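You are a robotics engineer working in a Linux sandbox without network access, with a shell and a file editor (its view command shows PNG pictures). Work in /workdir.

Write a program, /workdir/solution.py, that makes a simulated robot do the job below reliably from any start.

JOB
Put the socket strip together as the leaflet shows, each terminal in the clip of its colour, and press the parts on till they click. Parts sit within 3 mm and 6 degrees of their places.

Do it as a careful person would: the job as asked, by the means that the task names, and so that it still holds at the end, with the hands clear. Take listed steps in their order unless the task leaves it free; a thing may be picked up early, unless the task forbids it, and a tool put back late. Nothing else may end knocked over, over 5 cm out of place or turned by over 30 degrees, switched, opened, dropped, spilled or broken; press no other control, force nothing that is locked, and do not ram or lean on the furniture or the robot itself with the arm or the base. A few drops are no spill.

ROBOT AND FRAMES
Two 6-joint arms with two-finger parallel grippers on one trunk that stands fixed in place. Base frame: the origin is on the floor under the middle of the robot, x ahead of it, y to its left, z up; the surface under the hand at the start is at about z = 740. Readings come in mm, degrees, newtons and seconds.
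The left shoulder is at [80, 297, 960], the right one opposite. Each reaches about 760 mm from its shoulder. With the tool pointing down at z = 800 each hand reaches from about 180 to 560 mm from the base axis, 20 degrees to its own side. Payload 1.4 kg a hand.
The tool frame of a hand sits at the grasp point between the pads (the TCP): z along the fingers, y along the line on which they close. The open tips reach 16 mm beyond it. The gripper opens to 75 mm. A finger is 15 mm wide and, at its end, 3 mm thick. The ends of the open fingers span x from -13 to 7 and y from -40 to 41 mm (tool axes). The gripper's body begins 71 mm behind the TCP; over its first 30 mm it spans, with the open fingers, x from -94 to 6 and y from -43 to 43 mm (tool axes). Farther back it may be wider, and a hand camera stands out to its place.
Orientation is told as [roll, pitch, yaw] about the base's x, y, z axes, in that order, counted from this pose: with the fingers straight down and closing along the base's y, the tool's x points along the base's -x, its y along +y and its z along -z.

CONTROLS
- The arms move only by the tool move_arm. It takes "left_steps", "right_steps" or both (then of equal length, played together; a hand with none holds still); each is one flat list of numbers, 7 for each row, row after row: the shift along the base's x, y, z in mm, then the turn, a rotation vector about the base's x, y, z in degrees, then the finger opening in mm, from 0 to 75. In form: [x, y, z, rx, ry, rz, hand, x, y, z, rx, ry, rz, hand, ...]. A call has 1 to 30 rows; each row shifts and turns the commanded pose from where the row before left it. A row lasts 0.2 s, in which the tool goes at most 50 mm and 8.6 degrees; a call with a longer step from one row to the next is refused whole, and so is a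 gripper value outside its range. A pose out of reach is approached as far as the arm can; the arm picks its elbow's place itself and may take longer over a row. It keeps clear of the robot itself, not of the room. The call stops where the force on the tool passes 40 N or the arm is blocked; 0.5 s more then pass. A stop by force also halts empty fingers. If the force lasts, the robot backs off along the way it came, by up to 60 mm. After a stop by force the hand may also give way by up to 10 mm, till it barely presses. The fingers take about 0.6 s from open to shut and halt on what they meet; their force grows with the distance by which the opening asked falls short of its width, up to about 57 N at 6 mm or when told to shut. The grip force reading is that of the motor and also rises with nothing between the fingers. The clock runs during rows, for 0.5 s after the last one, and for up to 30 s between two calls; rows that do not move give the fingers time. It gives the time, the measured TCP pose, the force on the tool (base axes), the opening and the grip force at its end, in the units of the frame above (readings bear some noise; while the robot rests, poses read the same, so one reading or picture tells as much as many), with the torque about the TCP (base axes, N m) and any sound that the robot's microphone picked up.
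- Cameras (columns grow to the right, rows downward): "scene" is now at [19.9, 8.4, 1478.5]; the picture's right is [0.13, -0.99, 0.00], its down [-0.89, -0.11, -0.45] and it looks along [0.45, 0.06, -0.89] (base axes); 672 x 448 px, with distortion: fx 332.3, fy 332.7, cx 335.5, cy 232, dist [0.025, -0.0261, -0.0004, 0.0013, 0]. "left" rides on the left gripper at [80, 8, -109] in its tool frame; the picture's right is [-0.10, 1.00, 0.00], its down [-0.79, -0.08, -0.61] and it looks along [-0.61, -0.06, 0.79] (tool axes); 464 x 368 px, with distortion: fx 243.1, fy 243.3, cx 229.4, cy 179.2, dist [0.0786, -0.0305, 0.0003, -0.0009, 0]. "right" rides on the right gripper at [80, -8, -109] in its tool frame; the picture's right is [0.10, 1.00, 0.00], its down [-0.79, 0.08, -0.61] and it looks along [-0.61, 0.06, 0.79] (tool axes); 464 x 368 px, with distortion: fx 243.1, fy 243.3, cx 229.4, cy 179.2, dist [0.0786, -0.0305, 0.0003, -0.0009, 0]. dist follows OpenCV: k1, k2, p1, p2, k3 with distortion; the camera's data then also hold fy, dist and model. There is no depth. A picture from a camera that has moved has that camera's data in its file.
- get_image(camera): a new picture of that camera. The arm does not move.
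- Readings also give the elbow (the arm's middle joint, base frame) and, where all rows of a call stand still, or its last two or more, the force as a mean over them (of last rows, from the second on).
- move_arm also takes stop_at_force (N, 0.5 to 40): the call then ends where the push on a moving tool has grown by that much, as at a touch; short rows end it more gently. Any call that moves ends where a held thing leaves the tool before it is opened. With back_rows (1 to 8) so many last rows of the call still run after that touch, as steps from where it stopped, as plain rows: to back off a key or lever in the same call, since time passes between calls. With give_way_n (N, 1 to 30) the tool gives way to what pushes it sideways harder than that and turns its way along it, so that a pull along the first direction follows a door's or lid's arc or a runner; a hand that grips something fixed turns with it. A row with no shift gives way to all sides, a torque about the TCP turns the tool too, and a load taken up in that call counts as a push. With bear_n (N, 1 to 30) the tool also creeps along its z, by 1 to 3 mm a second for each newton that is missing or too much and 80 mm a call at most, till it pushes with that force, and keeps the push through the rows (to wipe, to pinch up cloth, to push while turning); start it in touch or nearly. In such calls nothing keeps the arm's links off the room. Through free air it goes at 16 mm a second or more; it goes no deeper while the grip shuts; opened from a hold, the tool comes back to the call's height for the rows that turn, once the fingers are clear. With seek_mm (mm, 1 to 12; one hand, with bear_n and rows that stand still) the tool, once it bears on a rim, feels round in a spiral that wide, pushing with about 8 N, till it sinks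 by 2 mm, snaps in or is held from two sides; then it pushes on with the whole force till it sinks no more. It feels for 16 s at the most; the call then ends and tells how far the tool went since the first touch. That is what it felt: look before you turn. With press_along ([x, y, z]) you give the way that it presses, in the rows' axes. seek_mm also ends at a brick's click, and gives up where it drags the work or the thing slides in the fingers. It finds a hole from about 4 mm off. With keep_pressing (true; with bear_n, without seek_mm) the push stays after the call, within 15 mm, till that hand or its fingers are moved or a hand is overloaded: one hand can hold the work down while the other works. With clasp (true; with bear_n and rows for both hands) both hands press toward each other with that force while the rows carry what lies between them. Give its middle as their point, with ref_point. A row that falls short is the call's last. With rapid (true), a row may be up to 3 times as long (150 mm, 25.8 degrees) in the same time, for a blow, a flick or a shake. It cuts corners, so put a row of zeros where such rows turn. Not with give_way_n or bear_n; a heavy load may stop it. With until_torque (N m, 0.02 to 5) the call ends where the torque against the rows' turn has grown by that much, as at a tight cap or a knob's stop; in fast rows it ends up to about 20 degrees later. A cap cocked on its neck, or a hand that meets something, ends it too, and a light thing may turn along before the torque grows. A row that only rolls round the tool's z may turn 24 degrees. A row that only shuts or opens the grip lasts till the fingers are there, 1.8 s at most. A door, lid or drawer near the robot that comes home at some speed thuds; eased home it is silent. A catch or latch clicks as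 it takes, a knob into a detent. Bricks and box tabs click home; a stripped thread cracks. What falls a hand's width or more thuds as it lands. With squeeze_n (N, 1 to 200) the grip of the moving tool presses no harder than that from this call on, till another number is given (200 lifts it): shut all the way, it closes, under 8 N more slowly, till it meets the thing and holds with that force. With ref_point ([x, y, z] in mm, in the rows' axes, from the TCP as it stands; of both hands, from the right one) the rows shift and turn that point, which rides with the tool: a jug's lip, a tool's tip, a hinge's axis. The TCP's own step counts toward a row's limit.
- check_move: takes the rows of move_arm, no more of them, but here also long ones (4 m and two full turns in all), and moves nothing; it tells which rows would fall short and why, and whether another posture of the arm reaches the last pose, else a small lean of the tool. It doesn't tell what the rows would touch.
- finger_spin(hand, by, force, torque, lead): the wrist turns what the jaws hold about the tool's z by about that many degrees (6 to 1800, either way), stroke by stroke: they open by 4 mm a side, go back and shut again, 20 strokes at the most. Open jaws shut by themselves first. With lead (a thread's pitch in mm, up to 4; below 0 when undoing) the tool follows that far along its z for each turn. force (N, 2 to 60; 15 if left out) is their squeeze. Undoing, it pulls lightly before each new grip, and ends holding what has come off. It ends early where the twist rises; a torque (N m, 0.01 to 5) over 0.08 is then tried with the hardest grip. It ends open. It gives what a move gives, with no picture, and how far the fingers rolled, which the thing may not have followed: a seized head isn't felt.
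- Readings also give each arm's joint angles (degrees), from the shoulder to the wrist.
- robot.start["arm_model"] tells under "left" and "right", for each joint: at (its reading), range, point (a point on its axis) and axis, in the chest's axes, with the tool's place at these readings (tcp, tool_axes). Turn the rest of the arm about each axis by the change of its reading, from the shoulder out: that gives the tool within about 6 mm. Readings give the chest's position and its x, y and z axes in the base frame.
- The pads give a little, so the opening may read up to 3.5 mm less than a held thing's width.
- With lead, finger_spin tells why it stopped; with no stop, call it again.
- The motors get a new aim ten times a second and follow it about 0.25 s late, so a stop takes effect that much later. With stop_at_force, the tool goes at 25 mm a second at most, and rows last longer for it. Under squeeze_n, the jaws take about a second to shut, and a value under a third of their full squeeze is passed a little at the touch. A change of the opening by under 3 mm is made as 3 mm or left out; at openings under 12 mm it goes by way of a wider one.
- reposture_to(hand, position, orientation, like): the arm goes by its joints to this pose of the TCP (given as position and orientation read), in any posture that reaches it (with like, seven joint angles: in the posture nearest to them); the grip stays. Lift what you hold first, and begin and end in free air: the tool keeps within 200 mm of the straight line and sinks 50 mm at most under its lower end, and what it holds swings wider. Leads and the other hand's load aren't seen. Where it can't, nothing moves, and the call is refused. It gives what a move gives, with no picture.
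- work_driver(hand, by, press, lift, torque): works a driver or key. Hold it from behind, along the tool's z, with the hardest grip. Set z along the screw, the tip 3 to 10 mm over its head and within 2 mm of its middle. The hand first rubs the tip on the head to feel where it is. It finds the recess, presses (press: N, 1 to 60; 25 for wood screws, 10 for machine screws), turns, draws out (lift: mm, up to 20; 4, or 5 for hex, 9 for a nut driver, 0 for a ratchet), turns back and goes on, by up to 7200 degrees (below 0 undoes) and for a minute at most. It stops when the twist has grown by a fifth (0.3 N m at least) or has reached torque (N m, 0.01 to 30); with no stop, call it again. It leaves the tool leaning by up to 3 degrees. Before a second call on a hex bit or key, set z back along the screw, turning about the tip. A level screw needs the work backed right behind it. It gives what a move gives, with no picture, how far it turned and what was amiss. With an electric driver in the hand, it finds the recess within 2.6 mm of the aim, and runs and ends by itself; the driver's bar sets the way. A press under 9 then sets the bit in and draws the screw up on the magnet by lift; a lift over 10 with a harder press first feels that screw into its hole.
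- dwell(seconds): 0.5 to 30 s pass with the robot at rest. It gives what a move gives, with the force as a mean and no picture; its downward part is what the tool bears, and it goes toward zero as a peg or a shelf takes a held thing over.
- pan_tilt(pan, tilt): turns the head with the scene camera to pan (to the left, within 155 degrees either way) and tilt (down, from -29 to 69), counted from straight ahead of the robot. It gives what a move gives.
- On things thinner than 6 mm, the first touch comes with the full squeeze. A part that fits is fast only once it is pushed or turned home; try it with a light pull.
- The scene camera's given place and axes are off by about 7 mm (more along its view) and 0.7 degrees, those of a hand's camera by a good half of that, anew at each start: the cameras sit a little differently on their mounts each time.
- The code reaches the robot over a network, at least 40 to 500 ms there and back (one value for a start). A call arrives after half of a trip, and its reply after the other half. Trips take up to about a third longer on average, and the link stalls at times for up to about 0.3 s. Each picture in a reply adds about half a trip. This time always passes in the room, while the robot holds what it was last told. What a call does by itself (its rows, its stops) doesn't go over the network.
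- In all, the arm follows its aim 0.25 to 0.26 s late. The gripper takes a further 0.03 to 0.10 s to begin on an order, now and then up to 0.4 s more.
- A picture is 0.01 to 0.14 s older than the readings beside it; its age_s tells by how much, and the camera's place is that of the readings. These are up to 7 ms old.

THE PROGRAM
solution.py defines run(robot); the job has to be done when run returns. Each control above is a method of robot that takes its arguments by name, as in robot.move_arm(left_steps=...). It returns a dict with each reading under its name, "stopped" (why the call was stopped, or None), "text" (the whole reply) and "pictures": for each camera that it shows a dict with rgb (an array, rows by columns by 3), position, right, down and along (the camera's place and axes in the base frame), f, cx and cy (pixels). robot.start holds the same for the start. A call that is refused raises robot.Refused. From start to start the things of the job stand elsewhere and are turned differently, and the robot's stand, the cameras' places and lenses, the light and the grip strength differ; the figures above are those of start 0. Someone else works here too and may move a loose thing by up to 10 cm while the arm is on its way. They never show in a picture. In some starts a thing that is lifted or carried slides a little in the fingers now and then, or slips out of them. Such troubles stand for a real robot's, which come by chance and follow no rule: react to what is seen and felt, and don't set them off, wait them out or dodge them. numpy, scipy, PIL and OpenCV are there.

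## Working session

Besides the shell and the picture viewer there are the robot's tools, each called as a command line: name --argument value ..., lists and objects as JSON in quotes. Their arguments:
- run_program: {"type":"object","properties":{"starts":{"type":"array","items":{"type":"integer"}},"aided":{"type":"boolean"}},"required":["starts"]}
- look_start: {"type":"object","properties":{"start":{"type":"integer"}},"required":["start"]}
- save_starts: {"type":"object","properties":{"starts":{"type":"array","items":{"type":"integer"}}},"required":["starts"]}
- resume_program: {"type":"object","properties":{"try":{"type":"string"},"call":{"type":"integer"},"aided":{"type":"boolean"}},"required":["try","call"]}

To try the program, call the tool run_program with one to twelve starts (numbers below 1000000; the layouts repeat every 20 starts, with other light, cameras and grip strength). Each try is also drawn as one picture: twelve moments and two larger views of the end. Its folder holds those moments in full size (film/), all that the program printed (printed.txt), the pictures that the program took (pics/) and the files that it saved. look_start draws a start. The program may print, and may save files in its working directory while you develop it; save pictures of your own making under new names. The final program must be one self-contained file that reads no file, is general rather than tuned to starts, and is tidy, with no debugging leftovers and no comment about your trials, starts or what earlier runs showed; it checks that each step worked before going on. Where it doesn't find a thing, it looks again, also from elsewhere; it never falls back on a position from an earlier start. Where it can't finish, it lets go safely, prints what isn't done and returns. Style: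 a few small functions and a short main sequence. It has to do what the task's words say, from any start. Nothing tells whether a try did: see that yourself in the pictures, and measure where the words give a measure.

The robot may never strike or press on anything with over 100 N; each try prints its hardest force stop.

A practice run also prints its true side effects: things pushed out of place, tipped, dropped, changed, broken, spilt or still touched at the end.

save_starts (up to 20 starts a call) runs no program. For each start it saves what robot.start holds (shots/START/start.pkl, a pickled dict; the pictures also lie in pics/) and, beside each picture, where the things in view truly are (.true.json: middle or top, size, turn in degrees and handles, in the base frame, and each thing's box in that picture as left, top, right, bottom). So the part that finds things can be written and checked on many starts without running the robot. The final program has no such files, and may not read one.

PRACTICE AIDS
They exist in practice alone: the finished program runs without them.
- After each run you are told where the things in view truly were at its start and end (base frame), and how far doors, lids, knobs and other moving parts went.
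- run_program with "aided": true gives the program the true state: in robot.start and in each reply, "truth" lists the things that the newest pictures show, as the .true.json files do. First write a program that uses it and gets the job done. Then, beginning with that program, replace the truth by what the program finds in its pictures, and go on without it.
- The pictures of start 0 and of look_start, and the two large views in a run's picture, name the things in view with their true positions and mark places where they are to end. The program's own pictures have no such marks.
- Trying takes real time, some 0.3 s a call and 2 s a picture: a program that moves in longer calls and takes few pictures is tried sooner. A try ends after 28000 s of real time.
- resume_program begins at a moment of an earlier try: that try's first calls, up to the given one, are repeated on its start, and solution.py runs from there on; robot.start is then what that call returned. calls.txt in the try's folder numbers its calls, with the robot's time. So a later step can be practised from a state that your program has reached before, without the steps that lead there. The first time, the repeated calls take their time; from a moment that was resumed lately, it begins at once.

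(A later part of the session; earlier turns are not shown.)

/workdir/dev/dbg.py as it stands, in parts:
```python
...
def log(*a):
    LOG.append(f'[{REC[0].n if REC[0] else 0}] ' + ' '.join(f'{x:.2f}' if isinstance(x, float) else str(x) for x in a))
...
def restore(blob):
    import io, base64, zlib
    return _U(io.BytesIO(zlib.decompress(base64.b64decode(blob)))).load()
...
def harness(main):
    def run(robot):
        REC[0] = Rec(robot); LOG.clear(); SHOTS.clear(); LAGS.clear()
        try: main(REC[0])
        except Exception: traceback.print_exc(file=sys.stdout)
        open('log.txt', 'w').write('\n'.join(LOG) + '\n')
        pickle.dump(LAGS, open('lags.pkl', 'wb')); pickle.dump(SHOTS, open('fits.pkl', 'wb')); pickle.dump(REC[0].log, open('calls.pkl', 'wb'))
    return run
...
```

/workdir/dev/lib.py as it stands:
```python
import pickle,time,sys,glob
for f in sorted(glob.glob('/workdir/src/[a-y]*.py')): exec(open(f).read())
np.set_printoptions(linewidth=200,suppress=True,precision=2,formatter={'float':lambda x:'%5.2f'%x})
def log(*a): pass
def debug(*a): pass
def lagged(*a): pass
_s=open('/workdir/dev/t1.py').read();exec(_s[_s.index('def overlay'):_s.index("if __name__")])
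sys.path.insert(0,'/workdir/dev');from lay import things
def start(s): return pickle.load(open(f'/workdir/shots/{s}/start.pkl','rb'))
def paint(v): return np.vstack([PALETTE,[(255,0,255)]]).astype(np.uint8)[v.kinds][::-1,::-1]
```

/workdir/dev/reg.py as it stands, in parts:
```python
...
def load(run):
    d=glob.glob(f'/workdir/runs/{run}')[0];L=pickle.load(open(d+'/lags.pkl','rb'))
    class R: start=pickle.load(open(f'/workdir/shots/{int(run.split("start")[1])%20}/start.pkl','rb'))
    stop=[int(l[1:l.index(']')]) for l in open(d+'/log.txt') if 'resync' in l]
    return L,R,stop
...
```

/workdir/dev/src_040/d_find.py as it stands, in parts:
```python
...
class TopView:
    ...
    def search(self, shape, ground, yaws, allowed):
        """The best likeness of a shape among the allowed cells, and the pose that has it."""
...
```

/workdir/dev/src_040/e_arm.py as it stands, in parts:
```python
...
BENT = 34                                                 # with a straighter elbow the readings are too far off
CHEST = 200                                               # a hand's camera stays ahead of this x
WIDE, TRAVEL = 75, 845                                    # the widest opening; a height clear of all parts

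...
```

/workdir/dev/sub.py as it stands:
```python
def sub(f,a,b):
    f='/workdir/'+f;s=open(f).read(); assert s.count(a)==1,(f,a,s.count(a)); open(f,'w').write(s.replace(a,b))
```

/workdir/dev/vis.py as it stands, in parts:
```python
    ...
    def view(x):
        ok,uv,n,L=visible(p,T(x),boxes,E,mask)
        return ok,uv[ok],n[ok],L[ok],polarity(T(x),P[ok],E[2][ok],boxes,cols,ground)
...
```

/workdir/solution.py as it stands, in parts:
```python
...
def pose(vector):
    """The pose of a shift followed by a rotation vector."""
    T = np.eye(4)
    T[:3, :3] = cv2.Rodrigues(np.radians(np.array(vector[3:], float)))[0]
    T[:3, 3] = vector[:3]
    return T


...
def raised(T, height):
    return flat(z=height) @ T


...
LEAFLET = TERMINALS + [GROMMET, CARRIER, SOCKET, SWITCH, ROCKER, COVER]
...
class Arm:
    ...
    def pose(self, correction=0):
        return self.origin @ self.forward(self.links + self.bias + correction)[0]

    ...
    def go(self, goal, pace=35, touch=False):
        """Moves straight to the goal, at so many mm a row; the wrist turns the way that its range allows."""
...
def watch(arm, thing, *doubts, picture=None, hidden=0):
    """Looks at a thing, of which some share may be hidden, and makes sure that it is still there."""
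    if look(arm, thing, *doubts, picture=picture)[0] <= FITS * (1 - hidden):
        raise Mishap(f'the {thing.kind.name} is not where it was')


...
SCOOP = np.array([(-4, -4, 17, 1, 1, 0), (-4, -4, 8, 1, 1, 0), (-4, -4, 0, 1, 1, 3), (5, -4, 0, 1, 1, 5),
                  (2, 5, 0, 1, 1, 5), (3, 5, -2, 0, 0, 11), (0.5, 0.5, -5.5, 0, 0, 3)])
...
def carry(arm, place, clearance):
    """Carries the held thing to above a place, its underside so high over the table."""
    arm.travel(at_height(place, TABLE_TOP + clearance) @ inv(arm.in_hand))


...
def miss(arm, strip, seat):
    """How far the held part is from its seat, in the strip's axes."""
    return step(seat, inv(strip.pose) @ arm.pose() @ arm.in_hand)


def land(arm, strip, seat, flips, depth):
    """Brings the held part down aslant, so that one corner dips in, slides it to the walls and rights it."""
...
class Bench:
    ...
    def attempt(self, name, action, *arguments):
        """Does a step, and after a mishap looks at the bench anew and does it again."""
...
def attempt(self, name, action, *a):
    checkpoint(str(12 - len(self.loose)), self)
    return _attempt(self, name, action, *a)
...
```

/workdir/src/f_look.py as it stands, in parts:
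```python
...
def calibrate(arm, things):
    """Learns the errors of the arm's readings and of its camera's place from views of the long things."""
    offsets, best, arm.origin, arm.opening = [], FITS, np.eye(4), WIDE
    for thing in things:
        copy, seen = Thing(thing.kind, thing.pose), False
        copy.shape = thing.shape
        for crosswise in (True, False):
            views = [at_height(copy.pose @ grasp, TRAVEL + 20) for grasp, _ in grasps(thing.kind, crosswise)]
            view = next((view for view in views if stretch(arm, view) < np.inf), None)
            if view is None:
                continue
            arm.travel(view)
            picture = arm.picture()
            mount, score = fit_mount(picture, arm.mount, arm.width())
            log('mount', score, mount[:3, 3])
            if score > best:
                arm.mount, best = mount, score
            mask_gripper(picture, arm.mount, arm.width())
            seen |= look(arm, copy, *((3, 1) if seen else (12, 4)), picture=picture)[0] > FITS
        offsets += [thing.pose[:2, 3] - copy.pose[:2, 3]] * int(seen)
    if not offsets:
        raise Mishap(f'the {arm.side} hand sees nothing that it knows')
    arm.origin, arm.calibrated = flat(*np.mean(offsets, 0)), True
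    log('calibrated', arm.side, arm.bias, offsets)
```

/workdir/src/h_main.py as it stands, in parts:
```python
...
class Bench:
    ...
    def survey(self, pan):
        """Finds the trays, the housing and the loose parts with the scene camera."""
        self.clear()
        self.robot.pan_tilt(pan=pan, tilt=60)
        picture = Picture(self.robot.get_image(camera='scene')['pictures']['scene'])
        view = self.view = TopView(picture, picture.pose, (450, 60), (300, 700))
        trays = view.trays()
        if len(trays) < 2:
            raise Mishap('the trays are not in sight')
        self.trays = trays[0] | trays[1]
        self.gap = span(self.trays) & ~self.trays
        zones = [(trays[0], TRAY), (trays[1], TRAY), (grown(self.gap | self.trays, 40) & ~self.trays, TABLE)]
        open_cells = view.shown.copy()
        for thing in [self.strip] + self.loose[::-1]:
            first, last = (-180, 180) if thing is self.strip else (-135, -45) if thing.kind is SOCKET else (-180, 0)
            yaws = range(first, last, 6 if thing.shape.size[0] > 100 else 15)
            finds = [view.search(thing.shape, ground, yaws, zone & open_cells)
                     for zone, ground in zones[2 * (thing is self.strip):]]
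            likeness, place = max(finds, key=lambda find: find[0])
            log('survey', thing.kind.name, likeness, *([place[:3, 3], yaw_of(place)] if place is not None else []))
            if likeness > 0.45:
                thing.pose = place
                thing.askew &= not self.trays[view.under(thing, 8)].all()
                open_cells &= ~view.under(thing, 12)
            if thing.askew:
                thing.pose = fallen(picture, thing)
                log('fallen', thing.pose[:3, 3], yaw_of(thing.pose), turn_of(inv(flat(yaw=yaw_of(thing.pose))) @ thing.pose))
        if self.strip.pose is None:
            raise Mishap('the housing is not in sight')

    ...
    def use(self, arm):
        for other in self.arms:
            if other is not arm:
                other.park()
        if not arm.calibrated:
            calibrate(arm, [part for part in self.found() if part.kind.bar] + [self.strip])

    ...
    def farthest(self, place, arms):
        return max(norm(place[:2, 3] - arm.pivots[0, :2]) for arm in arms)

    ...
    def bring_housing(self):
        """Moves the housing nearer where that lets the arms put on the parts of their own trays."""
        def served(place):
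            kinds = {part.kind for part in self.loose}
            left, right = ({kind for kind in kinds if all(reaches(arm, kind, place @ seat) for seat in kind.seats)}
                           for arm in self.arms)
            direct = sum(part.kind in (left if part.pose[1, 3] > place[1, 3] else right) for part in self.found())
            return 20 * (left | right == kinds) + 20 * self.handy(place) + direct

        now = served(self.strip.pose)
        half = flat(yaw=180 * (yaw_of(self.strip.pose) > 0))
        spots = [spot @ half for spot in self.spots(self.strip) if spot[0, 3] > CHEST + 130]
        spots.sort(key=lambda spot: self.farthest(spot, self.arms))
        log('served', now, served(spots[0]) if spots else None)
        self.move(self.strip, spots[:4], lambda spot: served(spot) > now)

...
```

```bash
cd /workdir && python - <<'EOF'
exec(open('dev/sub.py').read())
sub('src/e_arm.py',"CHEST = 200                                               # a hand's camera stays ahead of this x\n","CHEST, FAR = 200, 660                                     # a camera stays ahead of one x, no hand gets past the other\n")
sub('src/h_main.py',"open_cells = view.shown.copy()","open_cells = view.shown & (view.points[..., 0] < FAR)")
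sub('src/h_main.py','''        arm.origin''' if 0 else '''        now = served(self.strip.pose)
''','''        self.use(min(self.arms, key=lambda arm: self.farthest(self.strip.pose, [arm])))
        now = served(self.strip.pose)
''')
EOF
cat > dev/lt.py <<'EOF'
# lt.py run kind from to : landings, believed and true
import sys,re,pickle,numpy as np
r,k,a,b=sys.argv[1],sys.argv[2],int(sys.argv[3]),int(sys.argv[4])
c={n:o for n,nm,kw,o in pickle.load(open(f'/workdir/runs/{r}/calls.pkl','rb'))}
st=[]
for l in open(f'/workdir/runs/{r}/log.txt'):
    m=re.match(r'\[(\d+)\] (LAND|STAGE|HOME|TOP|!!)',l)
    if not m or not a<=int(m[1])<=b: continue
    v=re.search(r'\[([-\d. e]+)\]',l[m.end():])
    if m[2]=='STAGE': st.append(np.array(v[1].split(),float)[:3]); continue
    if m[2]!='LAND': print(l.strip()[:80]); continue
    T=c[int(m[1])].get('truth',[]);h=[t for t in T if 'housing' in t['name']];p=[t for t in T if k in t['name'] and t['centre'][2]>780]
    tr=''
    if h and p:
        h=h[0];p=max(p,key=lambda t:t['centre'][2]);d=np.array(p['centre'])-h['centre'];y=np.radians(h['yaw'])
        tr=np.round([d[0]*np.cos(y)+d[1]*np.sin(y),-d[0]*np.sin(y)+d[1]*np.cos(y),p['centre'][2]],1).tolist()+[(p['yaw']-h['yaw']+90)%180-90,p['tilt']]
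    print(m[1],re.search(r"\(.*?\)",l)[0].replace("'",''),*[' '.join(f'{x:.1f}' for x in s)+' |' for s in st[1:5]],'=>',' '.join(f'{float(x):.1f}' for x in v[1].split()),tr);st=[]
EOF
python dev/lt.py 041_start212 cover 471 760; python dev/lt.py 041_start219 cover 470 600
```

```text
490 (00d1.5, -1, 1, 2.0) -3.5 -3.5 1.2 | 1.2 -1.6 0.2 | 0.5 0.7 -1.6 | 3.5 2.8 -2.2 | => -0.4 0.9 13.5 -0.1 0.5 -0.6 [-0.1, 1.0, 806.0, -1.0, 1]
500 (00d0.5, -1, 1, 1.5) -5.2 -2.6 0.9 | 1.3 -1.2 0.0 | 0.4 0.6 -1.8 | 3.0 2.0 -2.1 | => -0.3 0.9 13.6 0.1 0.2 -0.6 [-0.1, 1.0, 806.0, 0.0, 1]
510 (01d1, -1, -1, 0.7) -2.6 -4.4 1.7 | 0.8 -5.6 0.4 | 0.7 0.7 1.1 | 0.9 1.1 -2.3 | => -0.6 0.6 13.2 0.2 0.1 -0.4 [-0.0, 0.0, 806.0, 0.0, 1]
520 (00d2, -1, 1, 3.1) -4.5 -3.9 0.7 | 1.2 -3.2 0.2 | 2.0 0.7 -1.8 | 3.4 1.8 -2.5 | => -0.0 1.1 13.6 0.1 0.5 -0.7 [-0.1, 1.0, 806.0, 0.0, 1]
530 (10d1.5, 1, 1, 0.0) -3.8 -4.8 -0.9 | -0.2 -5.6 -0.8 | -0.1 -0.6 -0.7 | -0.0 -0.3 -1.1 | => 0.2 -0.8 10.9 -0.2 -0.4 0.1 [0.9, 1.1, 807.0, 0.0, 1]
[538] HOME [-2.99 -4.44  6.   -1.67  4.07 -0.07]
548 (00d0.5, -1, 1, 3.9) -4.2 -4.1 1.2 | 1.4 -1.8 0.9 | 1.0 0.1 -0.3 | 3.9 2.5 -1.7 | => 0.9 0.9 13.6 -0.0 0.7 -0.7 [-0.1, 1.0, 805.0, -1.0, 2]
558 (00d1, -1, 1, 2.0) -3.3 -3.8 -0.2 | 2.1 -1.4 -0.2 | 1.8 -0.1 -3.3 | 3.3 1.6 -4.0 | => -0.1 0.6 12.9 0.1 0.6 -0.3 [-0.0, 0.0, 805.0, 0.0, 2]
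568 (01d2, -1, -1, 1.3) -3.5 -4.2 -0.3 | 0.5 -6.1 -0.7 | 0.1 -0.0 -3.2 | 0.5 0.8 -3.0 | => 0.2 0.8 12.9 0.3 -0.7 -0.3 [-0.0, 0.0, 807.0, 1.0, 1]
578 (00d1.5, -1, 1, 2.5) -3.3 -5.5 -0.3 | 2.4 -1.7 0.0 | 1.7 0.2 -2.6 | 2.5 1.0 -3.2 | => 0.1 1.3 13.2 0.1 0.3 -1.0 [-0.1, 1.0, 805.0, -1.0, 2]
588 (10d0.5, 1, 1, 4.9) -3.7 -5.3 -0.4 | -1.4 -4.4 0.5 | 0.5 2.1 1.0 | 1.7 4.3 0.7 | => -2.1 7.6 13.1 0.1 -0.0 -1.4 [5.3, 6.6, 810.0, -1.0, 2]
598 (00d1, -1, 1, 2.9) -4.9 -3.4 0.2 | 1.7 -1.4 1.2 | 1.1 -0.1 -1.4 | 2.7 0.8 -3.3 | => 0.3 1.2 13.2 0.0 0.6 -0.8 [-0.0, 0.0, 805.0, 0.0, 2]
608 (00d2, -1, 1, 2.4) -2.7 -4.1 1.0 | 1.3 -1.3 0.7 | 0.1 0.0 -2.2 | 2.3 1.6 -3.3 | => 0.2 1.2 13.3 0.2 0.5 -0.9 [-0.0, 0.0, 805.0, 0.0, 2]
618 (01d1.5, -1, -1, 0.4) -3.9 -4.7 1.1 | 1.3 -6.7 1.5 | 0.4 -4.1 3.6 | 0.9 1.6 -0.2 | => -1.8 -1.3 14.6 0.2 0.1 -0.4 [-0.0, 0.0, 808.0, 0.0, 2]
628 (00d0.5, -1, 1, 1.3) -3.5 -4.1 1.2 | 1.3 -1.7 1.1 | 1.2 -0.9 1.4 | 3.6 2.1 -3.0 | => -1.7 1.1 12.6 0.1 0.3 -0.9 [-0.1, 1.0, 805.0, -1.0, 2]
[633] !! None stopped in row 5 (right hand): the arm was blocked; the commanded 
[633] !! resync [ 0.24 11.61  6.19  8.07  4.65 -0.42]
[636] HOME [-1.71  1.39  8.17 -2.46  3.37 -1.21]
646 (10d1, 1, 1, 2.2) -3.7 -1.8 -1.1 | -1.8 -2.4 -0.5 | -2.5 -1.6 -1.5 | -2.4 -0.8 1.3 | => -1.2 -1.8 16.4 0.5 0.8 0.3 [-0.9, -1.1, 810.0, 0.0, 2]
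691 (00d1.5, -1, 1, 1.4) -5.9 -4.2 0.5 | 0.8 -1.6 0.2 | 0.1 0.7 -2.7 | 2.5 2.9 -2.4 | => -0.4 1.0 13.4 0.1 0.7 -0.8 [-1.0, 0.0, 806.0, -1.0, 1]
701 (00d0.5, -1, 1, 1.9) -5.3 -4.6 0.5 | 1.1 -2.3 0.1 | -0.1 0.3 -2.4 | 2.0 2.0 -2.4 | => -0.6 1.0 13.5 0.1 0.5 -0.6 [0.0, 0.0, 806.0, -1.0, 1]
711 (01d1, -1, -1, 0.3) -4.0 -4.1 0.9 | 0.8 -6.8 0.7 | 0.6 -0.1 3.0 | 2.7 0.7 -0.4 | => -1.8 -0.3 13.8 0.4 -0.4 -0.5 [-1.0, 0.0, 807.0, -1.0, 1]
721 (00d2, -1, 1, 3.8) -5.0 -5.8 0.4 | 1.1 -3.6 0.1 | 1.3 -2.1 0.2 | 4.7 2.4 1.1 | => -1.4 -1.4 16.2 0.7 0.8 1.2 [-0.0, -1.0, 809.0, 0.0, 2]
731 (10d1.5, 1, 1, 0.8) -4.0 -4.1 0.3 | -0.7 -3.9 0.5 | -1.1 0.1 -0.6 | -1.4 -0.2 -2.6 | => 0.6 1.1 14.7 0.1 -0.3 -0.3 [1.0, 1.0, 808.0, 0.0, 1]
741 (00d0.5, -1, 1, 2.1) -3.3 -4.5 0.1 | 1.6 -2.1 0.4 | 1.9 -0.1 -3.4 | 3.4 1.3 -2.8 | => -0.7 1.4 13.3 0.2 0.3 1.4 [0.0, 1.0, 805.0, 0.0, 2]
751 (00d1, -1, 1, 1.0) -4.3 -4.7 0.9 | 1.0 -0.7 -1.0 | 0.7 -0.1 -3.0 | 2.1 1.4 -2.9 | => -0.8 0.8 3.6 -0.3 -0.4 0.3 [-1.0, -1.0, 798.0, 0.0, 2]
[755] !! snap None
[758] HOME [-1.68  0.84 -1.07 -0.2  -1.58 -0.44]
489 (00d1.5, -1, 1, 0.9) -3.1 -3.2 1.8 | 0.4 -2.7 0.9 | 1.6 1.4 -1.2 | 2.5 2.0 -1.1 | => -0.5 0.9 13.3 -0.1 0.3 -0.4 [-0.2, 1.0, 806.0, -1.0, 1]
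499 (00d0.5, -1, 1, 0.3) -4.5 -3.5 1.8 | 0.9 -2.7 1.3 | 0.9 -1.5 1.3 | 1.5 1.8 -1.1 | => -0.6 1.0 13.5 0.0 0.5 -0.5 [-1.2, 0.8, 806.0, -1.0, 1]
509 (01d1, -1, -1, 0.2) -6.3 -2.8 1.3 | -0.5 -5.1 1.4 | -0.4 0.9 2.2 | 0.1 1.3 -1.2 | => -0.3 -0.7 13.7 0.3 -0.3 0.1 [0.2, -1.0, 806.0, 0.0, 0]
519 (00d2, -1, 1, 2.3) -3.4 -3.8 1.8 | 0.1 -3.1 1.1 | 0.5 -0.7 1.7 | 2.9 3.2 2.2 | => -0.0 0.6 14.8 0.6 -0.3 0.2 [-1.0, -0.2, 807.0, -1.0, 1]
529 (10d1.5, 1, 1, 0.2) -4.7 -4.4 2.9 | -3.4 -4.2 5.1 | -0.5 0.5 2.0 | 0.5 0.7 1.4 | => 0.7 0.8 14.1 -0.4 -0.3 -0.0 [-0.2, 1.0, 806.0, 0.0, 0]
539 (00d0.5, -1, 1, 0.9) -5.2 -4.4 1.4 | 0.7 -3.3 1.4 | 1.0 1.7 0.2 | 2.5 2.2 -0.9 | => 0.2 1.0 13.8 0.1 0.2 -0.8 [-0.2, 1.0, 806.0, -1.0, 1]
549 (00d1, -1, 1, 2.0) -4.2 -5.0 1.0 | 0.7 -3.4 0.7 | 0.8 1.0 1.1 | 2.0 1.9 -1.9 | => 0.6 1.2 14.1 -0.1 0.5 0.1 [-0.2, 1.0, 805.0, 0.0, 1]
559 (01d2, -1, -1, 2.8) -5.9 -3.3 1.1 | -0.3 -5.3 0.8 | -0.2 -4.2 3.1 | 3.3 1.1 1.7 | => -6.1 -1.7 14.7 0.1 0.2 0.4 [-3.9, -0.7, 810.0, 0.0, 1]
569 (00d1.5, -1, 1, 0.8) -6.1 -3.5 0.9 | 0.3 -3.3 0.7 | 1.1 -1.1 1.3 | 1.8 1.8 -2.3 | => 0.0 1.0 13.6 0.2 0.3 -0.8 [-1.2, 0.8, 805.0, 0.0, 1]
579 (10d0.5, 1, 1, 0.8) -4.6 -4.0 3.3 | 0.6 -3.4 3.3 | 0.3 0.5 0.6 | 0.2 1.1 2.4 | => 1.1 0.8 14.7 -0.2 -0.3 -0.2 [0.8, 1.2, 806.0, 1.0, 1]
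589 (00d1, -1, 1, 1.6) -4.2 -3.9 0.3 | 1.1 -1.4 0.5 | 0.4 0.3 -1.9 | 1.1 0.8 -5.3 | => 1.6 -1.4 4.9 -0.2 -0.3 0.8 [-0.0, 0.0, 799.0, -1.0, 1]
[592] !! snap None
[595] HOME [-0.83  0.97 -1.6   0.22 -1.35 -0.26]
```

```bash
cd /workdir && ls dev; for f in dev/x6.py dev/x7.py dev/x8.py; do echo "## $f"; cat $f; done; cat dev/dbg.py; ls runs/041_start212
```

```text
alt1.py
base.py
build.sh
calls.py
d2.py
d3.py
d4.py
d5.py
d6.py
d7.py
dbg.py
dims.py
dr.py
dr2.py
f2.py
final.py
fric.py
fs.py
fs2.py
fv.py
gt.py
hd.py
hm.py
holes.py
j2.py
jl.py
jq.py
kf.py
lay.py
ld.py
lg.py
lg.sh
lg2.py
lg3.py
lg4.py
lg5.py
lg6.py
lg7.py
lib.py
ln.py
lq.py
ls.py
lt.py
mont.py
mt.py
mv.py
p3.py
plan.py
plan2.py
reach.py
refit.py
reg.py
reg2.py
rim.py
rk.py
sc.py
sm.py
sp.py
src_028
src_030
src_031
src_035
src_040
st.py
sub.py
sv.py
t1.py
tc.py
tp.py
tr.py
tv.py
v.py
vis.py
x1.py
x10.py
x2.py
x3.py
x4.py
x5.py
x6.py
x7.py
x8.py
x9.py
## dev/x6.py
def creep(arm, path, gains, rest):
    out = []
    arm.follow(path[:2])
    for a, b in zip(path[1:], path[2:]):
        error = step(arm.pose(), a)
        out.append(step(path[-1], arm.pose()))
        slopes = arm.forward(arm.links + arm.bias)[1]
        arm.send([arm.aim + np.linalg.solve(slopes, step(a, b) + gains * error)], rest)
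    out.append(step(path[-1], arm.pose()))
    return np.array(out)
def run(robot):
    arms = [Arm(robot, s) for s in ('left', 'right')]
    R = []
    for arm, other, s in ((arms[0], arms[1], 1), (arms[1], arms[0], -1)):
        other.park()
        for trial in range(5):
            for v in range(4):
                goal = hand_pose(flat(330 + 8 * trial, (-50, 0, 50, -20, 20)[trial], 815, -90 * s), 15)
                arm.go(hand_pose(flat(350, 150 * s, 860, -80 * s), 15))
                arm.go(raised(goal, 45))
                arm.go(raised(goal, 14), 8)
                if v == 0:
                    arm.follow([raised(goal, z) for z in (10, 6, 3, 0)]); o = step(goal, arm.pose())[None]
                else:
                    g = [None, np.full(6, 0.35), np.array([.7, .7, .3, .3, .3, .3]), np.array([.5, .5, .2, .2, .2, .2])][v]
                    o = creep(arm, [raised(goal, z) for z in (12, 10, 8, 6, 4, 2, 0)], g, 1)
                h = np.radians(arm.heading(goal[:3, 3])); M = np.array([[np.cos(h), np.sin(h)], [-np.sin(h), np.cos(h)]])
                o[:, :2] = o[:, :2] @ M.T
                log(arm.side, trial, 'v', v, 'rad', o[:, 0], 'tan', o[:, 1], 'z', o[:, 2])
run = harness(run)
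## dev/x7.py
def TRIALS(kind): return 4 if kind in (GROMMET, ROCKER) else 1
_attempt = Bench.attempt
def attempt(self, name, action, *a):
    checkpoint(str(12 - len(self.loose)), self)
    return _attempt(self, name, action, *a)
Bench.attempt = attempt
if 'BLOB' in globals():
    def run(robot):
        bench = restore(BLOB)
        steps = [(kind.name, bench.fit, kind, seat) for kind in LEAFLET for seat in kind.seats][12 - len(bench.loose):]
        while steps and bench.attempt(*steps[0]):
            steps.pop(0)
        bench.let_go()
        for arm in bench.arms: arm.park()
        print('left', len(steps))
run = harness(run)
## dev/x8.py
def run(robot):
    arm = Arm(robot, 'right'); left = Arm(robot, 'left'); left.park()
    def P(z, tx, ty, x=0, y=0): return hand_pose(flat(385 + x, 50 + y, z, 90) @ pose([0, 0, 0, tx, ty, 0]), 15)
    arm.opening = 46
    arm.travel(P(850, 0, 0)); arm.sag[:] = 0; arm.friction[:] = [0.22, 1.35, 0.72, 0.62, 0.65, 0.58]
    def move(a, b, ts, tag):
        arm.follow([P(*(np.array(a) + t * (np.array(b) - a))) for t in ts], touch=True)
        r = arm.aim - arm.motors - arm.way * arm.friction
        log(tag, ''.join('+-'[int(w < 0)] for w in arm.way), 'r', r, 'e', step(P(*b), arm.pose()), 'q', arm.motors[1:4].round(), arm.reply['time'])
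    A, B, C = (810, 0, 0), (825, 5, 11), (825, -5, 11)
    move((850, 0, 0), A, [0.5, 1], 'init')
    for name, ts in (('fast', np.linspace(0, 1, 5)[1:]), ('slow', np.linspace(0, 1, 17)[1:]), ('ease', 1 - (1 - np.linspace(0, 1, 13)[1:]) ** 2), ('fast', np.linspace(0, 1, 5)[1:]), ('ease', 1 - (1 - np.linspace(0, 1, 13)[1:]) ** 2)):
        for X in (B, C):
            D = (X[0] - 15, *X[1:])
            move(A, X, ts, name + ' tilt')
            move(X, D, np.linspace(0, 1, 6)[1:], '     down')
            move(D, A, ts, name + ' back')
        q = arm.motors; arm.send([], 10); log('creep', arm.motors - q)
run = harness(run)
# ---- development aids
import pickle, sys, traceback
np.set_printoptions(linewidth=200, suppress=True, precision=2)
class Rec:
    def __init__(s, robot):
        s.r = robot; s.start = robot.start; s.Refused = robot.Refused; s.n = 0; s.log = []; s.t = 0
    def __getattr__(s, name):
        if name.startswith('__'): raise AttributeError(name)
        def call(**kw):
            o = getattr(s.r, name)(**kw); s.n += 1; s.t = o.get('time', s.t)
            s.log.append((s.n, name, kw, {k: v for k, v in o.items() if k != 'pictures'}))
            return o
        return call
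REC = [None]; LOG = []; SHOTS = []
def log(*a):
    LOG.append(f'[{REC[0].n if REC[0] else 0}] ' + ' '.join(f'{x:.2f}' if isinstance(x, float) else str(x) for x in a))
def debug(picture, shapes, poses, ground, name, x, scores, expected):
    log('   fit', len(SHOTS), name, x, 'score', scores, expected.round())
    SHOTS.append((REC[0].n, name, picture.data, picture.mask, [s.boxes for s in shapes], poses, ground))
LAGS = []
def lagged(arm, aims, before, touch, links):
    LAGS.append(dict(n=REC[0].n, side=arm.side, moved=aims[-1] != aims[0], way=arm.way, lag=arm.aim - arm.motors, before=before, q=arm.motors, touch=touch, rows=len(aims), err=arm.links - links, held=arm.held and arm.held.kind.name))
class _P(pickle.Pickler):
    def persistent_id(s, o):
        if isinstance(o, Rec): return 'robot'
        if isinstance(o, type) and globals().get(o.__name__) is o: return 'class ' + o.__name__
        if isinstance(o, Shape):
            for k, v in globals().items():
                if v is o: return 'class ' + k
            for i, v in enumerate([HOUSING] + LEAFLET + [TOPPLED]):
                if v.shape is o: return 'shape %d' % i
        if isinstance(o, Kind): return 'kind %d' % ([HOUSING] + LEAFLET + [TOPPLED]).index(o)
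    def reducer_override(s, o):
        if not isinstance(o, type) and globals().get(type(o).__name__) is type(o) and hasattr(o, '__dict__'):
            return object.__new__, (type(o),), o.__dict__
        return NotImplemented
class _U(pickle.Unpickler):
    def persistent_load(s, p):
        if p == 'robot': return REC[0]
        if p[0] == 'c': return globals()[p[6:]]
        k = ([HOUSING] + LEAFLET + [TOPPLED])[int(p.split()[1])]
        return k if p[0] == 'k' else k.shape
def checkpoint(name, state):
    with open(f'ck_{name}_{REC[0].n}.pkl', 'wb') as f: _P(f).dump(state)
    log('checkpoint', name)
def restore(blob):
    import io, base64, zlib
    return _U(io.BytesIO(zlib.decompress(base64.b64decode(blob)))).load()
def show(a, tag=''):
    r = a.reply
    log(tag, 'pose', a.pose()[:3, 3], angles_of(a.pose()), 'lag', a.aim - a.motors, 'F', r[a.side + '_wrist_force'], 'w', a.width(), r['stopped'] or '', [l for l in r['text'].split('\n') if 'sound' in l or 'click' in l or 'reach' in l] or '')
def harness(main):
    def run(robot):
        REC[0] = Rec(robot); LOG.clear(); SHOTS.clear(); LAGS.clear()
        try: main(REC[0])
        except Exception: traceback.print_exc(file=sys.stdout)
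        open('log.txt', 'w').write('\n'.join(LOG) + '\n')
        pickle.dump(LAGS, open('lags.pkl', 'wb')); pickle.dump(SHOTS, open('fits.pkl', 'wb')); pickle.dump(REC[0].log, open('calls.pkl', 'wb'))
    return run
def truth(robot, name):
    return [flat(*t['centre'][:2], t['foot_top_z'][0], t['yaw']) for t in robot.start['truth'] if name in t['name'] and 'tray' not in t['name']]
calls.pkl
calls.txt
ck_0_0.pkl
ck_0_28.pkl
ck_10_440.pkl
ck_11_471.pkl
ck_1_78.pkl
ck_2_115.pkl
ck_3_144.pkl
ck_4_173.pkl
ck_5_202.pkl
ck_6_232.pkl
ck_7_315.pkl
ck_8_352.pkl
ck_9_389.pkl
film
film.png
fits.pkl
lags.pkl
log.txt
pics
printed.txt
solution.py
```

```bash
cd /workdir && python dev/lt.py 041_start217 rocker 378 640 | cut -c1-175; echo; python dev/lt.py 041_start219 rocker 318 440| cut -c1-175; cat dev/rk.py | head -20
```

```text
399 (00d1.5, 1, 1, 1.0) -3.5 -5.8 -0.4 | 1.4 -2.7 0.2 | 1.5 -0.5 -2.9 | 1.9 0.9 -2.5 | => 1.1 1.2 6.1 0.0 0.3 -0.5 [-11.1, 1.7, 803.0, -1.0, 2]
409 (00d0.5, 1, 1, 0.9) -3.4 -6.0 -1.8 | 1.0 -4.4 -0.8 | 3.3 3.0 -0.4 | 3.9 3.8 -1.8 | => 3.7 3.8 6.4 0.8 0.3 -0.5 [-7.2, 3.6, 803.0, -1.0, 3]
419 (01d1, 1, -1, 1.3) -3.7 -2.9 -0.4 | 0.6 -3.2 1.3 | 3.3 -2.0 0.7 | 4.9 0.6 -0.3 | => 3.4 2.2 6.3 0.3 -0.6 -0.3 [-7.9, 1.7, 803.0, -1.0, 2]
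429 (00d2, 1, 1, 1.7) -1.7 -6.7 -1.7 | -0.6 -6.2 -0.4 | 0.8 0.9 -0.3 | 0.8 2.1 -1.6 | => 2.0 1.1 6.2 0.4 0.5 -0.2 [-9.2, 1.0, 803.0, -1.0, 3]
439 (10d1.5, 1, 1, 0.3) -5.3 -3.3 0.5 | 1.2 -3.9 -0.8 | 2.9 4.1 0.3 | 3.1 5.1 -1.5 | => 3.2 6.0 6.4 1.0 0.2 -0.6 [-8.5, 6.1, 803.0, -1.0, 3]
449 (00d0.5, 1, 1, 0.3) -3.4 -4.9 -1.6 | 1.3 -4.4 -0.6 | 3.2 4.9 1.6 | 3.4 5.1 -0.1 | => 2.4 4.4 6.4 0.7 0.4 -0.7 [-9.1, 4.2, 803.0, -1.0, 3]
459 (00d1, 1, 1, 0.9) -3.9 -3.3 -0.1 | 0.2 -3.7 -1.1 | 2.3 4.2 2.4 | 2.9 6.0 0.5 | => 4.0 6.1 6.3 0.8 0.1 -0.5 [-7.5, 5.8, 803.0, -1.0, 3]
469 (01d2, 1, -1, 0.9) -3.3 -3.8 -1.3 | -1.5 -4.2 -0.4 | 2.8 -3.7 0.5 | 4.3 4.8 -0.9 | => 3.2 -0.6 6.0 -0.2 -0.4 -0.2 [-8.5, -0.2, 803.0, -1.0, 2]
479 (00d1.5, 1, 1, 0.4) -1.9 -7.8 -2.0 | 0.4 -5.6 -0.4 | 2.0 5.9 0.3 | 2.6 7.3 -0.9 | => 2.0 6.3 6.5 0.9 0.5 -0.7 [-9.4, 6.4, 804.0, -1.0, 3]
489 (10d0.5, 1, 1, 0.3) -1.5 -7.6 -2.7 | 1.4 -5.9 -1.3 | 3.2 6.6 2.4 | 2.2 7.0 0.3 | => 2.3 7.2 6.5 1.0 0.6 -0.7 [-9.1, 7.4, 804.0, -1.0, 3]
499 (00d1, 1, 1, 0.9) -3.9 -4.4 1.4 | 1.0 -4.7 -1.6 | 2.2 6.2 1.2 | 3.0 7.3 -1.1 | => 4.1 7.6 6.5 1.3 0.5 -0.5 [-7.8, 8.0, 803.0, -1.0, 3]
509 (00d2, 1, 1, 0.7) -4.3 -3.0 0.7 | 0.1 -3.6 -0.5 | 1.6 5.3 -0.1 | 1.8 7.0 -1.8 | => 2.1 7.3 6.6 1.5 0.6 -0.3 [-9.4, 6.4, 804.0, 0.0, 4]
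519 (01d1.5, 1, -1, 0.8) -1.2 -0.2 -0.8 | -0.1 -1.1 -1.4 | 3.5 2.8 1.1 | 4.2 4.3 -2.0 | => 2.6 1.2 6.0 -0.2 -0.1 -0.2 [-9.2, 1.0, 803.0, -1.0, 3]
529 (00d0.5, 1, 1, 0.6) -2.4 -6.4 -1.1 | -1.1 -5.8 0.5 | 2.0 6.9 3.2 | 2.6 7.2 0.6 | => 2.8 7.3 6.8 1.4 0.6 -0.5 [-9.1, 7.4, 804.0, -1.0, 4]
539 (10d1, 1, 1, 0.7) -4.3 -2.3 1.7 | -1.5 -2.6 0.5 | 1.1 7.9 1.8 | 2.1 7.9 -0.7 | => 2.4 8.1 6.6 1.4 0.7 -0.5 [-9.7, 8.6, 804.0, -1.0, 4]
569 (00d1.5, 1, 1, 0.7) -3.4 -5.8 -2.0 | 0.6 -5.1 -1.3 | 2.7 2.8 -0.4 | 3.2 5.4 -2.5 | => 3.2 5.8 6.0 1.1 0.4 -0.1 [-8.5, 6.1, 803.0, -1.0, 1]
579 (00d0.5, 1, 1, 1.1) -4.4 -3.7 0.7 | -0.7 -4.7 -0.7 | 3.1 4.9 1.1 | 3.0 5.3 -0.1 | => 3.6 4.9 5.9 0.5 0.2 -0.7 [-7.9, 4.8, 803.0, -1.0, 1]
589 (01d1, 1, -1, 0.7) -6.6 -9.9 4.5 | 0.9 -6.0 1.1 | 2.8 -1.1 1.0 | 2.7 3.0 -0.3 | => 1.7 0.5 5.8 0.7 0.2 0.1 [-9.5, 0.1, 803.0, 0.0, 1]
599 (00d2, 1, 1, 1.3) -3.8 -4.2 -0.5 | -0.8 -3.2 1.2 | -0.3 0.1 -1.0 | 0.2 1.4 -2.7 | => -0.4 -0.0 1.4 0.2 0.5 0.3 [-11.4, 0.5, 799.0, 0.0, 1]
[602] !! snap None
[605] HOME [-0.57 -0.21 -0.34  0.39  0.35  0.13]
630 (00d1.5, -1, 1, 1.6) -4.2 -3.1 -0.5 | -1.0 -4.0 -1.3 | 1.1 -0.1 -3.8 | 1.9 2.2 -5.3 | => -0.4 0.3 1.0 0.3 0.1 0.1 [11.7, 0.4, 798.0, -1.0, 1]
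[633] !! snap None
[636] HOME [-0.62 -0.02  0.18  0.29  0.17  0.14]

339 (00d1.5, 1, 1, 6.6) -4.2 -6.1 -0.1 | 0.9 -3.6 0.2 | 0.9 -2.1 -0.2 | 2.9 3.2 0.7 | => -3.7 -4.4 6.9 0.9 -0.6 0.8 [-15.1, -4.7, 803.0, 1.0, 1]
349 (00d0.5, 1, 1, 4.7) -4.4 -5.1 0.1 | 1.3 -2.1 0.4 | 1.4 -0.7 0.1 | 2.4 2.6 1.2 | => -2.7 -2.6 6.9 0.2 -0.4 0.4 [-14.1, -2.8, 803.0, 0.0, 1]
359 (01d1, 1, -1, 2.4) -4.7 -4.5 0.3 | 0.7 -5.6 0.6 | 1.8 -3.1 1.1 | 3.3 -1.0 1.1 | => 0.2 1.9 6.8 0.6 -0.4 0.2 [-12.0, 1.2, 803.0, 0.0, 1]
369 (00d2, 1, 1, 7.1) -3.9 -4.2 -0.2 | -1.2 -3.3 -0.1 | -1.5 -2.3 -0.1 | 0.4 5.6 0.7 | => -3.7 -4.4 6.6 1.0 0.1 4.6 [-15.8, -3.8, 803.0, 4.0, 1]
379 (10d1.5, 1, 1, 5.4) -3.2 -5.6 -0.4 | -2.6 -5.1 0.2 | -2.9 -4.2 0.1 | 0.0 4.4 1.2 | => -2.5 -4.0 6.5 0.7 0.1 3.9 [-14.7, -3.6, 803.0, 3.0, 1]
389 (00d0.5, 1, 1, 4.0) -3.3 -4.4 -0.3 | -1.1 -3.8 0.1 | -0.6 -2.8 -0.1 | 0.3 4.2 0.9 | => 1.1 -1.2 6.4 0.6 -0.0 2.3 [-10.9, -1.7, 803.0, 2.0, 1]
399 (00d1, 1, 1, 2.8) -4.4 -4.7 -0.3 | -1.4 -4.0 -0.0 | -1.5 -2.8 0.1 | 0.3 3.6 0.3 | => 0.3 -0.2 4.6 0.9 -0.2 1.5 [-12.0, -1.1, 801.0, 1.0, 1]
409 (01d2, 1, -1, 0.6) -3.5 -3.0 0.4 | -2.6 -3.6 0.8 | -2.6 -2.7 0.9 | 0.9 1.0 0.6 | => 0.7 0.7 5.6 0.2 0.2 -0.6 [-11.3, 1.2, 802.0, -1.0, 1]
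419 (00d1.5, 1, 1, 4.2) -4.2 -5.5 -0.7 | -0.8 -3.9 -0.5 | -1.4 -3.4 -0.6 | -0.2 4.1 0.4 | => 0.8 -2.1 6.3 0.7 0.3 3.1 [-11.7, -2.5, 803.0, 3.0, 1]
429 (10d0.5, 1, 1, 0.7) -3.3 -4.6 -0.3 | -2.7 -4.1 0.0 | -0.9 -2.1 0.0 | 1.1 1.7 -2.9 | => 0.4 0.2 1.7 0.2 -0.0 0.1 [-11.4, 0.6, 798.0, 0.0, 1]
[432] !! snap None
[435] HOME [ 0.09 -0.06  0.31  0.48  0.01 -0.05]
exec(open('/workdir/dev/lib.py').read())
import re
for run in ('018_start5','018_start14'):
  F=pickle.load(open(f'/workdir/runs/{run}/fits.pkl','rb'))
  idx=[i for i,f in enumerate(F) if len(f[4])==2 and f[4][1].shape[0]==1 and abs(f[4][1][0,1,1]-23.5)<.1][1::9]
  for dims in ((23,47,0,12),(22.3,46.6,.3,11.6),(22.2,46.4,.4,11.5)):
    out=[]
    for i in idx:
        n,name,d,mask,boxes,poses,g=F[i];p=Picture(d);p.mask=mask
        shapes=[Shape(boxes[0]),Shape(box(0,0,*dims,RED))]
        f=lambda x:[poses[0],poses[1]@pose(x)]
        x,cov,fo,ex=fit_shapes(p,shapes,f,np.diag([2,.3,2,.3,.5,.3])**2,g)
        out.append([x[0],x[2],fo[1]/(ex[1]+3)])
    print(run,dims,np.array(out).T)
```

```bash
cd /workdir && cat > dev/x11.py <<'EOF'
class Stop(Exception): pass
def insert(arm, strip, seat, clearance):
    global SCOOP
    kind = arm.held.kind
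    carry(arm, strip.pose @ seat, clearance)
    watch(arm, strip, 8, 4, 0.7)
    V = VARIANTS[kind.name]
    for i in range(COUNT):
        name, table, flips, depth, tilt = V[i % len(V)]
        SCOOP, kind.tilt = np.array(table, float), np.array(tilt)
        log('VAR', kind.name, name)
        land(arm, strip, seat, flips, depth)
        arm.go(raised(arm.pose(), max(kind.lead_in + 9 - miss(arm, strip, seat)[2], 1)), 6, touch=True)
    raise Stop
def run(robot):
    bench = restore(BLOBS[min(BLOBS, key=lambda t: abs(t - robot.start['time']))])
    kind, seat = [(kind, seat) for kind in LEAFLET for seat in kind.seats][12 - len(bench.loose)]
    with suppress(Stop):
        bench.attempt(kind.name, bench.fit, kind, seat)
run = harness(run)
EOF
cat > dev/bx.py <<'EOF'
# bx.py variants.py run@ck ... : builds a landing experiment
import sys,glob,zlib,base64,pickle
s=''.join(open(f).read() for f in sorted(glob.glob('/workdir/src/[a-y]_*.py'))+['/workdir/dev/dbg.py'])
B={}
for a in sys.argv[2:]:
    r,k=a.split('@');f=glob.glob(f'/workdir/runs/{r}/ck_{k}_*.pkl')[0];n=int(f.split('_')[-1][:-4])
    t=[o['time'] for m,nm,kw,o in pickle.load(open(f'/workdir/runs/{r}/calls.pkl','rb')) if m<=n and 'time' in o][-1]
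    B[t]=base64.b64encode(zlib.compress(open(f,'rb').read()));print(r,n,t,len(B[t]))
open('/workdir/solution.py','w').write(s+f'BLOBS={B}\n'+open(sys.argv[1]).read()+open('/workdir/dev/x11.py').read())
EOF
cat > dev/v1.py <<'EOF'
HEAD = [(-4, -4, 17, 1, 1, 0), (-4, -4, 8, 1, 1, 0), (-4, -4, 0, 1, 1, 3), (5, -4, 0, 1, 1, 5)]
HYB = HEAD + [(2, -4, -1, 0, 1, 8), (1, 5, -1, 0, 1, 5), (1, 4, -3, 0, 0, 8), (0.5, 0.5, -5.5, 0, 0, 3)]
HYB2 = HEAD + [(2, 5, 0, 1, 1, 5), (2, 4, -2, 0, 1, 8), (1, 3, -3, 0, 0, 8), (0.5, 0.5, -5.5, 0, 0, 3)]
COUNT = 15
VARIANTS = {'cover': [('A', SCOOP, (1, 1), 1.5, (-3, -4)), ('B', HYB, (1, 1), 1.5, (-3, -4)), ('C', HYB2, (1, 1), 1.5, (-3, -4))]}
EOF
cat > dev/vr.py <<'EOF'
# vr.py runs : results by variant
import sys,re,glob,collections,numpy as np
lead={'rocker':6,'cover':14.5,'grommet':22};A=collections.defaultdict(list)
for f in sorted(sum([glob.glob(f'/workdir/runs/{r}*/log.txt') for r in sys.argv[1:]],[])):
    T=collections.defaultdict(list);v=None
    for l in open(f):
        if ' VAR ' in l: v=' '.join(l.split()[2:])
        m=re.search(r"LAND (\w+) \(.*?([\d.]+)\) \[(.*?)\]",l)
        if m and v:
            z=float(m[3].split()[2]);T[v].append((z<lead[m[1]]-1.8,float(m[2]),z));A[v].append(T[v][-1]);v=None
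    print(f.split('/')[-2],*[f"{k.split()[1]}:{''.join('.#'[x[0]] for x in t)}" for k,t in T.items()])
for k,t in A.items(): t=np.array(t);print(k,len(t),'ok %.2f drag %.1f'%tuple(t.mean(0)[:2]),'z ok %.1f'%np.median(t[t[:,0]>0,2]) if t[:,0].any() else '')
EOF
python dev/bx.py dev/v1.py 041_start212@11 041_start219@11 041_start218@11 040_start112@11 039_start108@11 && python -c "import solution"
```

```text
041_start212 471 839.1 1851600
041_start219 470 890.7 1903808
041_start218 428 862.4 1930496
040_start112 510 915.8 1881972
039_start108 438 732.0 1854064
```

resume_program --try "041_start212" --call 471 --aided true

```text
start 212: the program ran to its end; ended at 1164 s after 170 calls; force stops 0; side effects: strip cover is still touched; picture: runs/042_start212/film.png
truly, at the start (base frame, mm): socket housing middle [471.0, 168.0, 759.0], turned -122.0 degrees; cable grommet middle [457.0, 508.0, 756.0], turned -99.0 degrees; cable grommet middle [443.0, 419.0, 756.0], turned -99.0 degrees; brown terminal middle [370.0, 405.0, 752.0], turned -99.0 degrees; green terminal middle [391.0, 543.0, 752.0], turned -99.0 degrees; blue terminal middle [381.0, 474.0, 752.0], turned -99.0 degrees; carrier frame middle [554.0, 448.0, 751.0], turned -99.0 degrees; socket module middle [476.0, -28.0, 759.0], turned -100.0 degrees; socket module middle [447.0, -185.0, 759.0], turned -100.0 degrees; switch module middle [461.0, -107.0, 757.0], turned -100.0 degrees; switch rocker middle [390.0, -53.0, 750.0], turned -100.0 degrees; switch rocker middle [375.0, -132.0, 750.0], turned -100.0 degrees; cover frame middle [555.0, -124.0, 750.0], turned -100.0 degrees; green terminal tray middle [480.0, 459.0, 746.0], turned -99.0 degrees; green module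 tray middle [481.0, -110.0, 746.0], turned -100.0 degrees; spray rose middle [640.0, -455.0, 754.0], turned -90.0 degrees
truly, at the end (base frame, mm): socket housing middle [421.0, 147.0, 759.0], turned -96.0 degrees; cable grommet middle [412.0, 53.0, 766.0], turned -96.0 degrees; cable grommet middle [431.0, 240.0, 766.0], turned -95.0 degrees; brown terminal middle [426.0, 197.0, 753.0], turned -95.0 degrees; green terminal middle [421.0, 147.0, 753.0], turned 84.0 degrees; blue terminal middle [416.0, 97.0, 753.0], turned 84.0 degrees; carrier frame middle [421.0, 147.0, 779.0], turned 85.0 degrees; socket module middle [426.0, 201.0, 785.0], turned -96.0 degrees; socket module middle [416.0, 93.0, 785.0], turned -96.0 degrees; switch rocker middle [422.0, 159.0, 797.0], turned -96.0 degrees; switch rocker middle [420.0, 135.0, 797.0], turned -96.0 degrees; cover frame middle [421.0, 147.0, 810.0], turned -96.0 degrees; green module tray middle [481.0, -112.0, 746.0], turned -100.0 degrees; green terminal tray middle [480.0, 459.0, 746.0], turned -99.0 degrees; socket leaflet middle [777.0, 156.0, 873.0], turned -90.0 degrees
```

resume_program --try "041_start219" --call 470 --aided true

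```text
start 219: the program ran to its end; ended at 1223 s after 170 calls; force stops 0; side effects: strip cover is still touched; picture: runs/043_start219/film.png
truly, at the start (base frame, mm): socket housing middle [436.0, 167.0, 759.0], turned -114.0 degrees; cable grommet middle [396.0, 521.0, 756.0], turned -93.0 degrees; cable grommet middle [391.0, 431.0, 756.0], turned -93.0 degrees; brown terminal middle [319.0, 411.0, 752.0], turned -93.0 degrees; green terminal middle [327.0, 550.0, 752.0], turned -93.0 degrees; blue terminal middle [323.0, 480.0, 752.0], turned -93.0 degrees; carrier frame middle [498.0, 470.0, 751.0], turned -93.0 degrees; socket module middle [415.0, -59.0, 759.0], turned -96.0 degrees; socket module middle [399.0, -218.0, 759.0], turned -96.0 degrees; switch module middle [407.0, -138.0, 757.0], turned -96.0 degrees; switch rocker middle [332.0, -90.0, 750.0], turned -96.0 degrees; switch rocker middle [323.0, -170.0, 750.0], turned -96.0 degrees; cover frame middle [501.0, -148.0, 750.0], turned -96.0 degrees; green module tray middle [427.0, -140.0, 746.0], turned -96.0 degrees; spray rose middle [590.0, -455.0, 754.0], turned -90.0 degrees; green terminal tray middle [423.0, 475.0, 746.0], turned -93.0 degrees
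truly, at the end (base frame, mm): socket housing middle [409.0, 98.0, 759.0], turned -98.0 degrees; cable grommet middle [396.0, 5.0, 766.0], turned -98.0 degrees; cable grommet middle [423.0, 190.0, 766.0], turned -98.0 degrees; brown terminal middle [417.0, 147.0, 753.0], turned 82.0 degrees; green terminal middle [409.0, 98.0, 753.0], turned 82.0 degrees; blue terminal middle [402.0, 48.0, 753.0], turned 81.0 degrees; carrier frame middle [409.0, 98.0, 779.0], turned 82.0 degrees; socket module middle [417.0, 151.0, 785.0], turned -98.0 degrees; socket module middle [402.0, 44.0, 785.0], turned -99.0 degrees; switch module middle [409.0, 98.0, 784.0], turned -98.0 degrees; switch rocker middle [411.0, 110.0, 797.0], turned -99.0 degrees; switch rocker middle [408.0, 86.0, 797.0], turned -100.0 degrees; cover frame middle [412.0, 98.0, 819.0], turned -99.0 degrees; green module tray middle [427.0, -143.0, 746.0], turned -96.0 degrees; green terminal tray middle [423.0, 475.0, 746.0], turned -93.0 degrees; socket leaflet middle [728.0, 188.0, 873.0], turned -87.0 degrees
```

```bash
cd /workdir; ls -d runs/04[2-9]*; python dev/vr.py 042 043
```

```text
runs/042_start212
runs/043_start219
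042_start212 A:.#..# B:##.#. C:...#.
043_start219 A:#.### B:.#... C:.##.#
cover A 10 ok 0.60 drag 2.1 z ok 7.6
cover B 10 ok 0.40 drag 1.5 z ok 4.2
cover C 10 ok 0.40 drag 1.8 z ok 4.4
```

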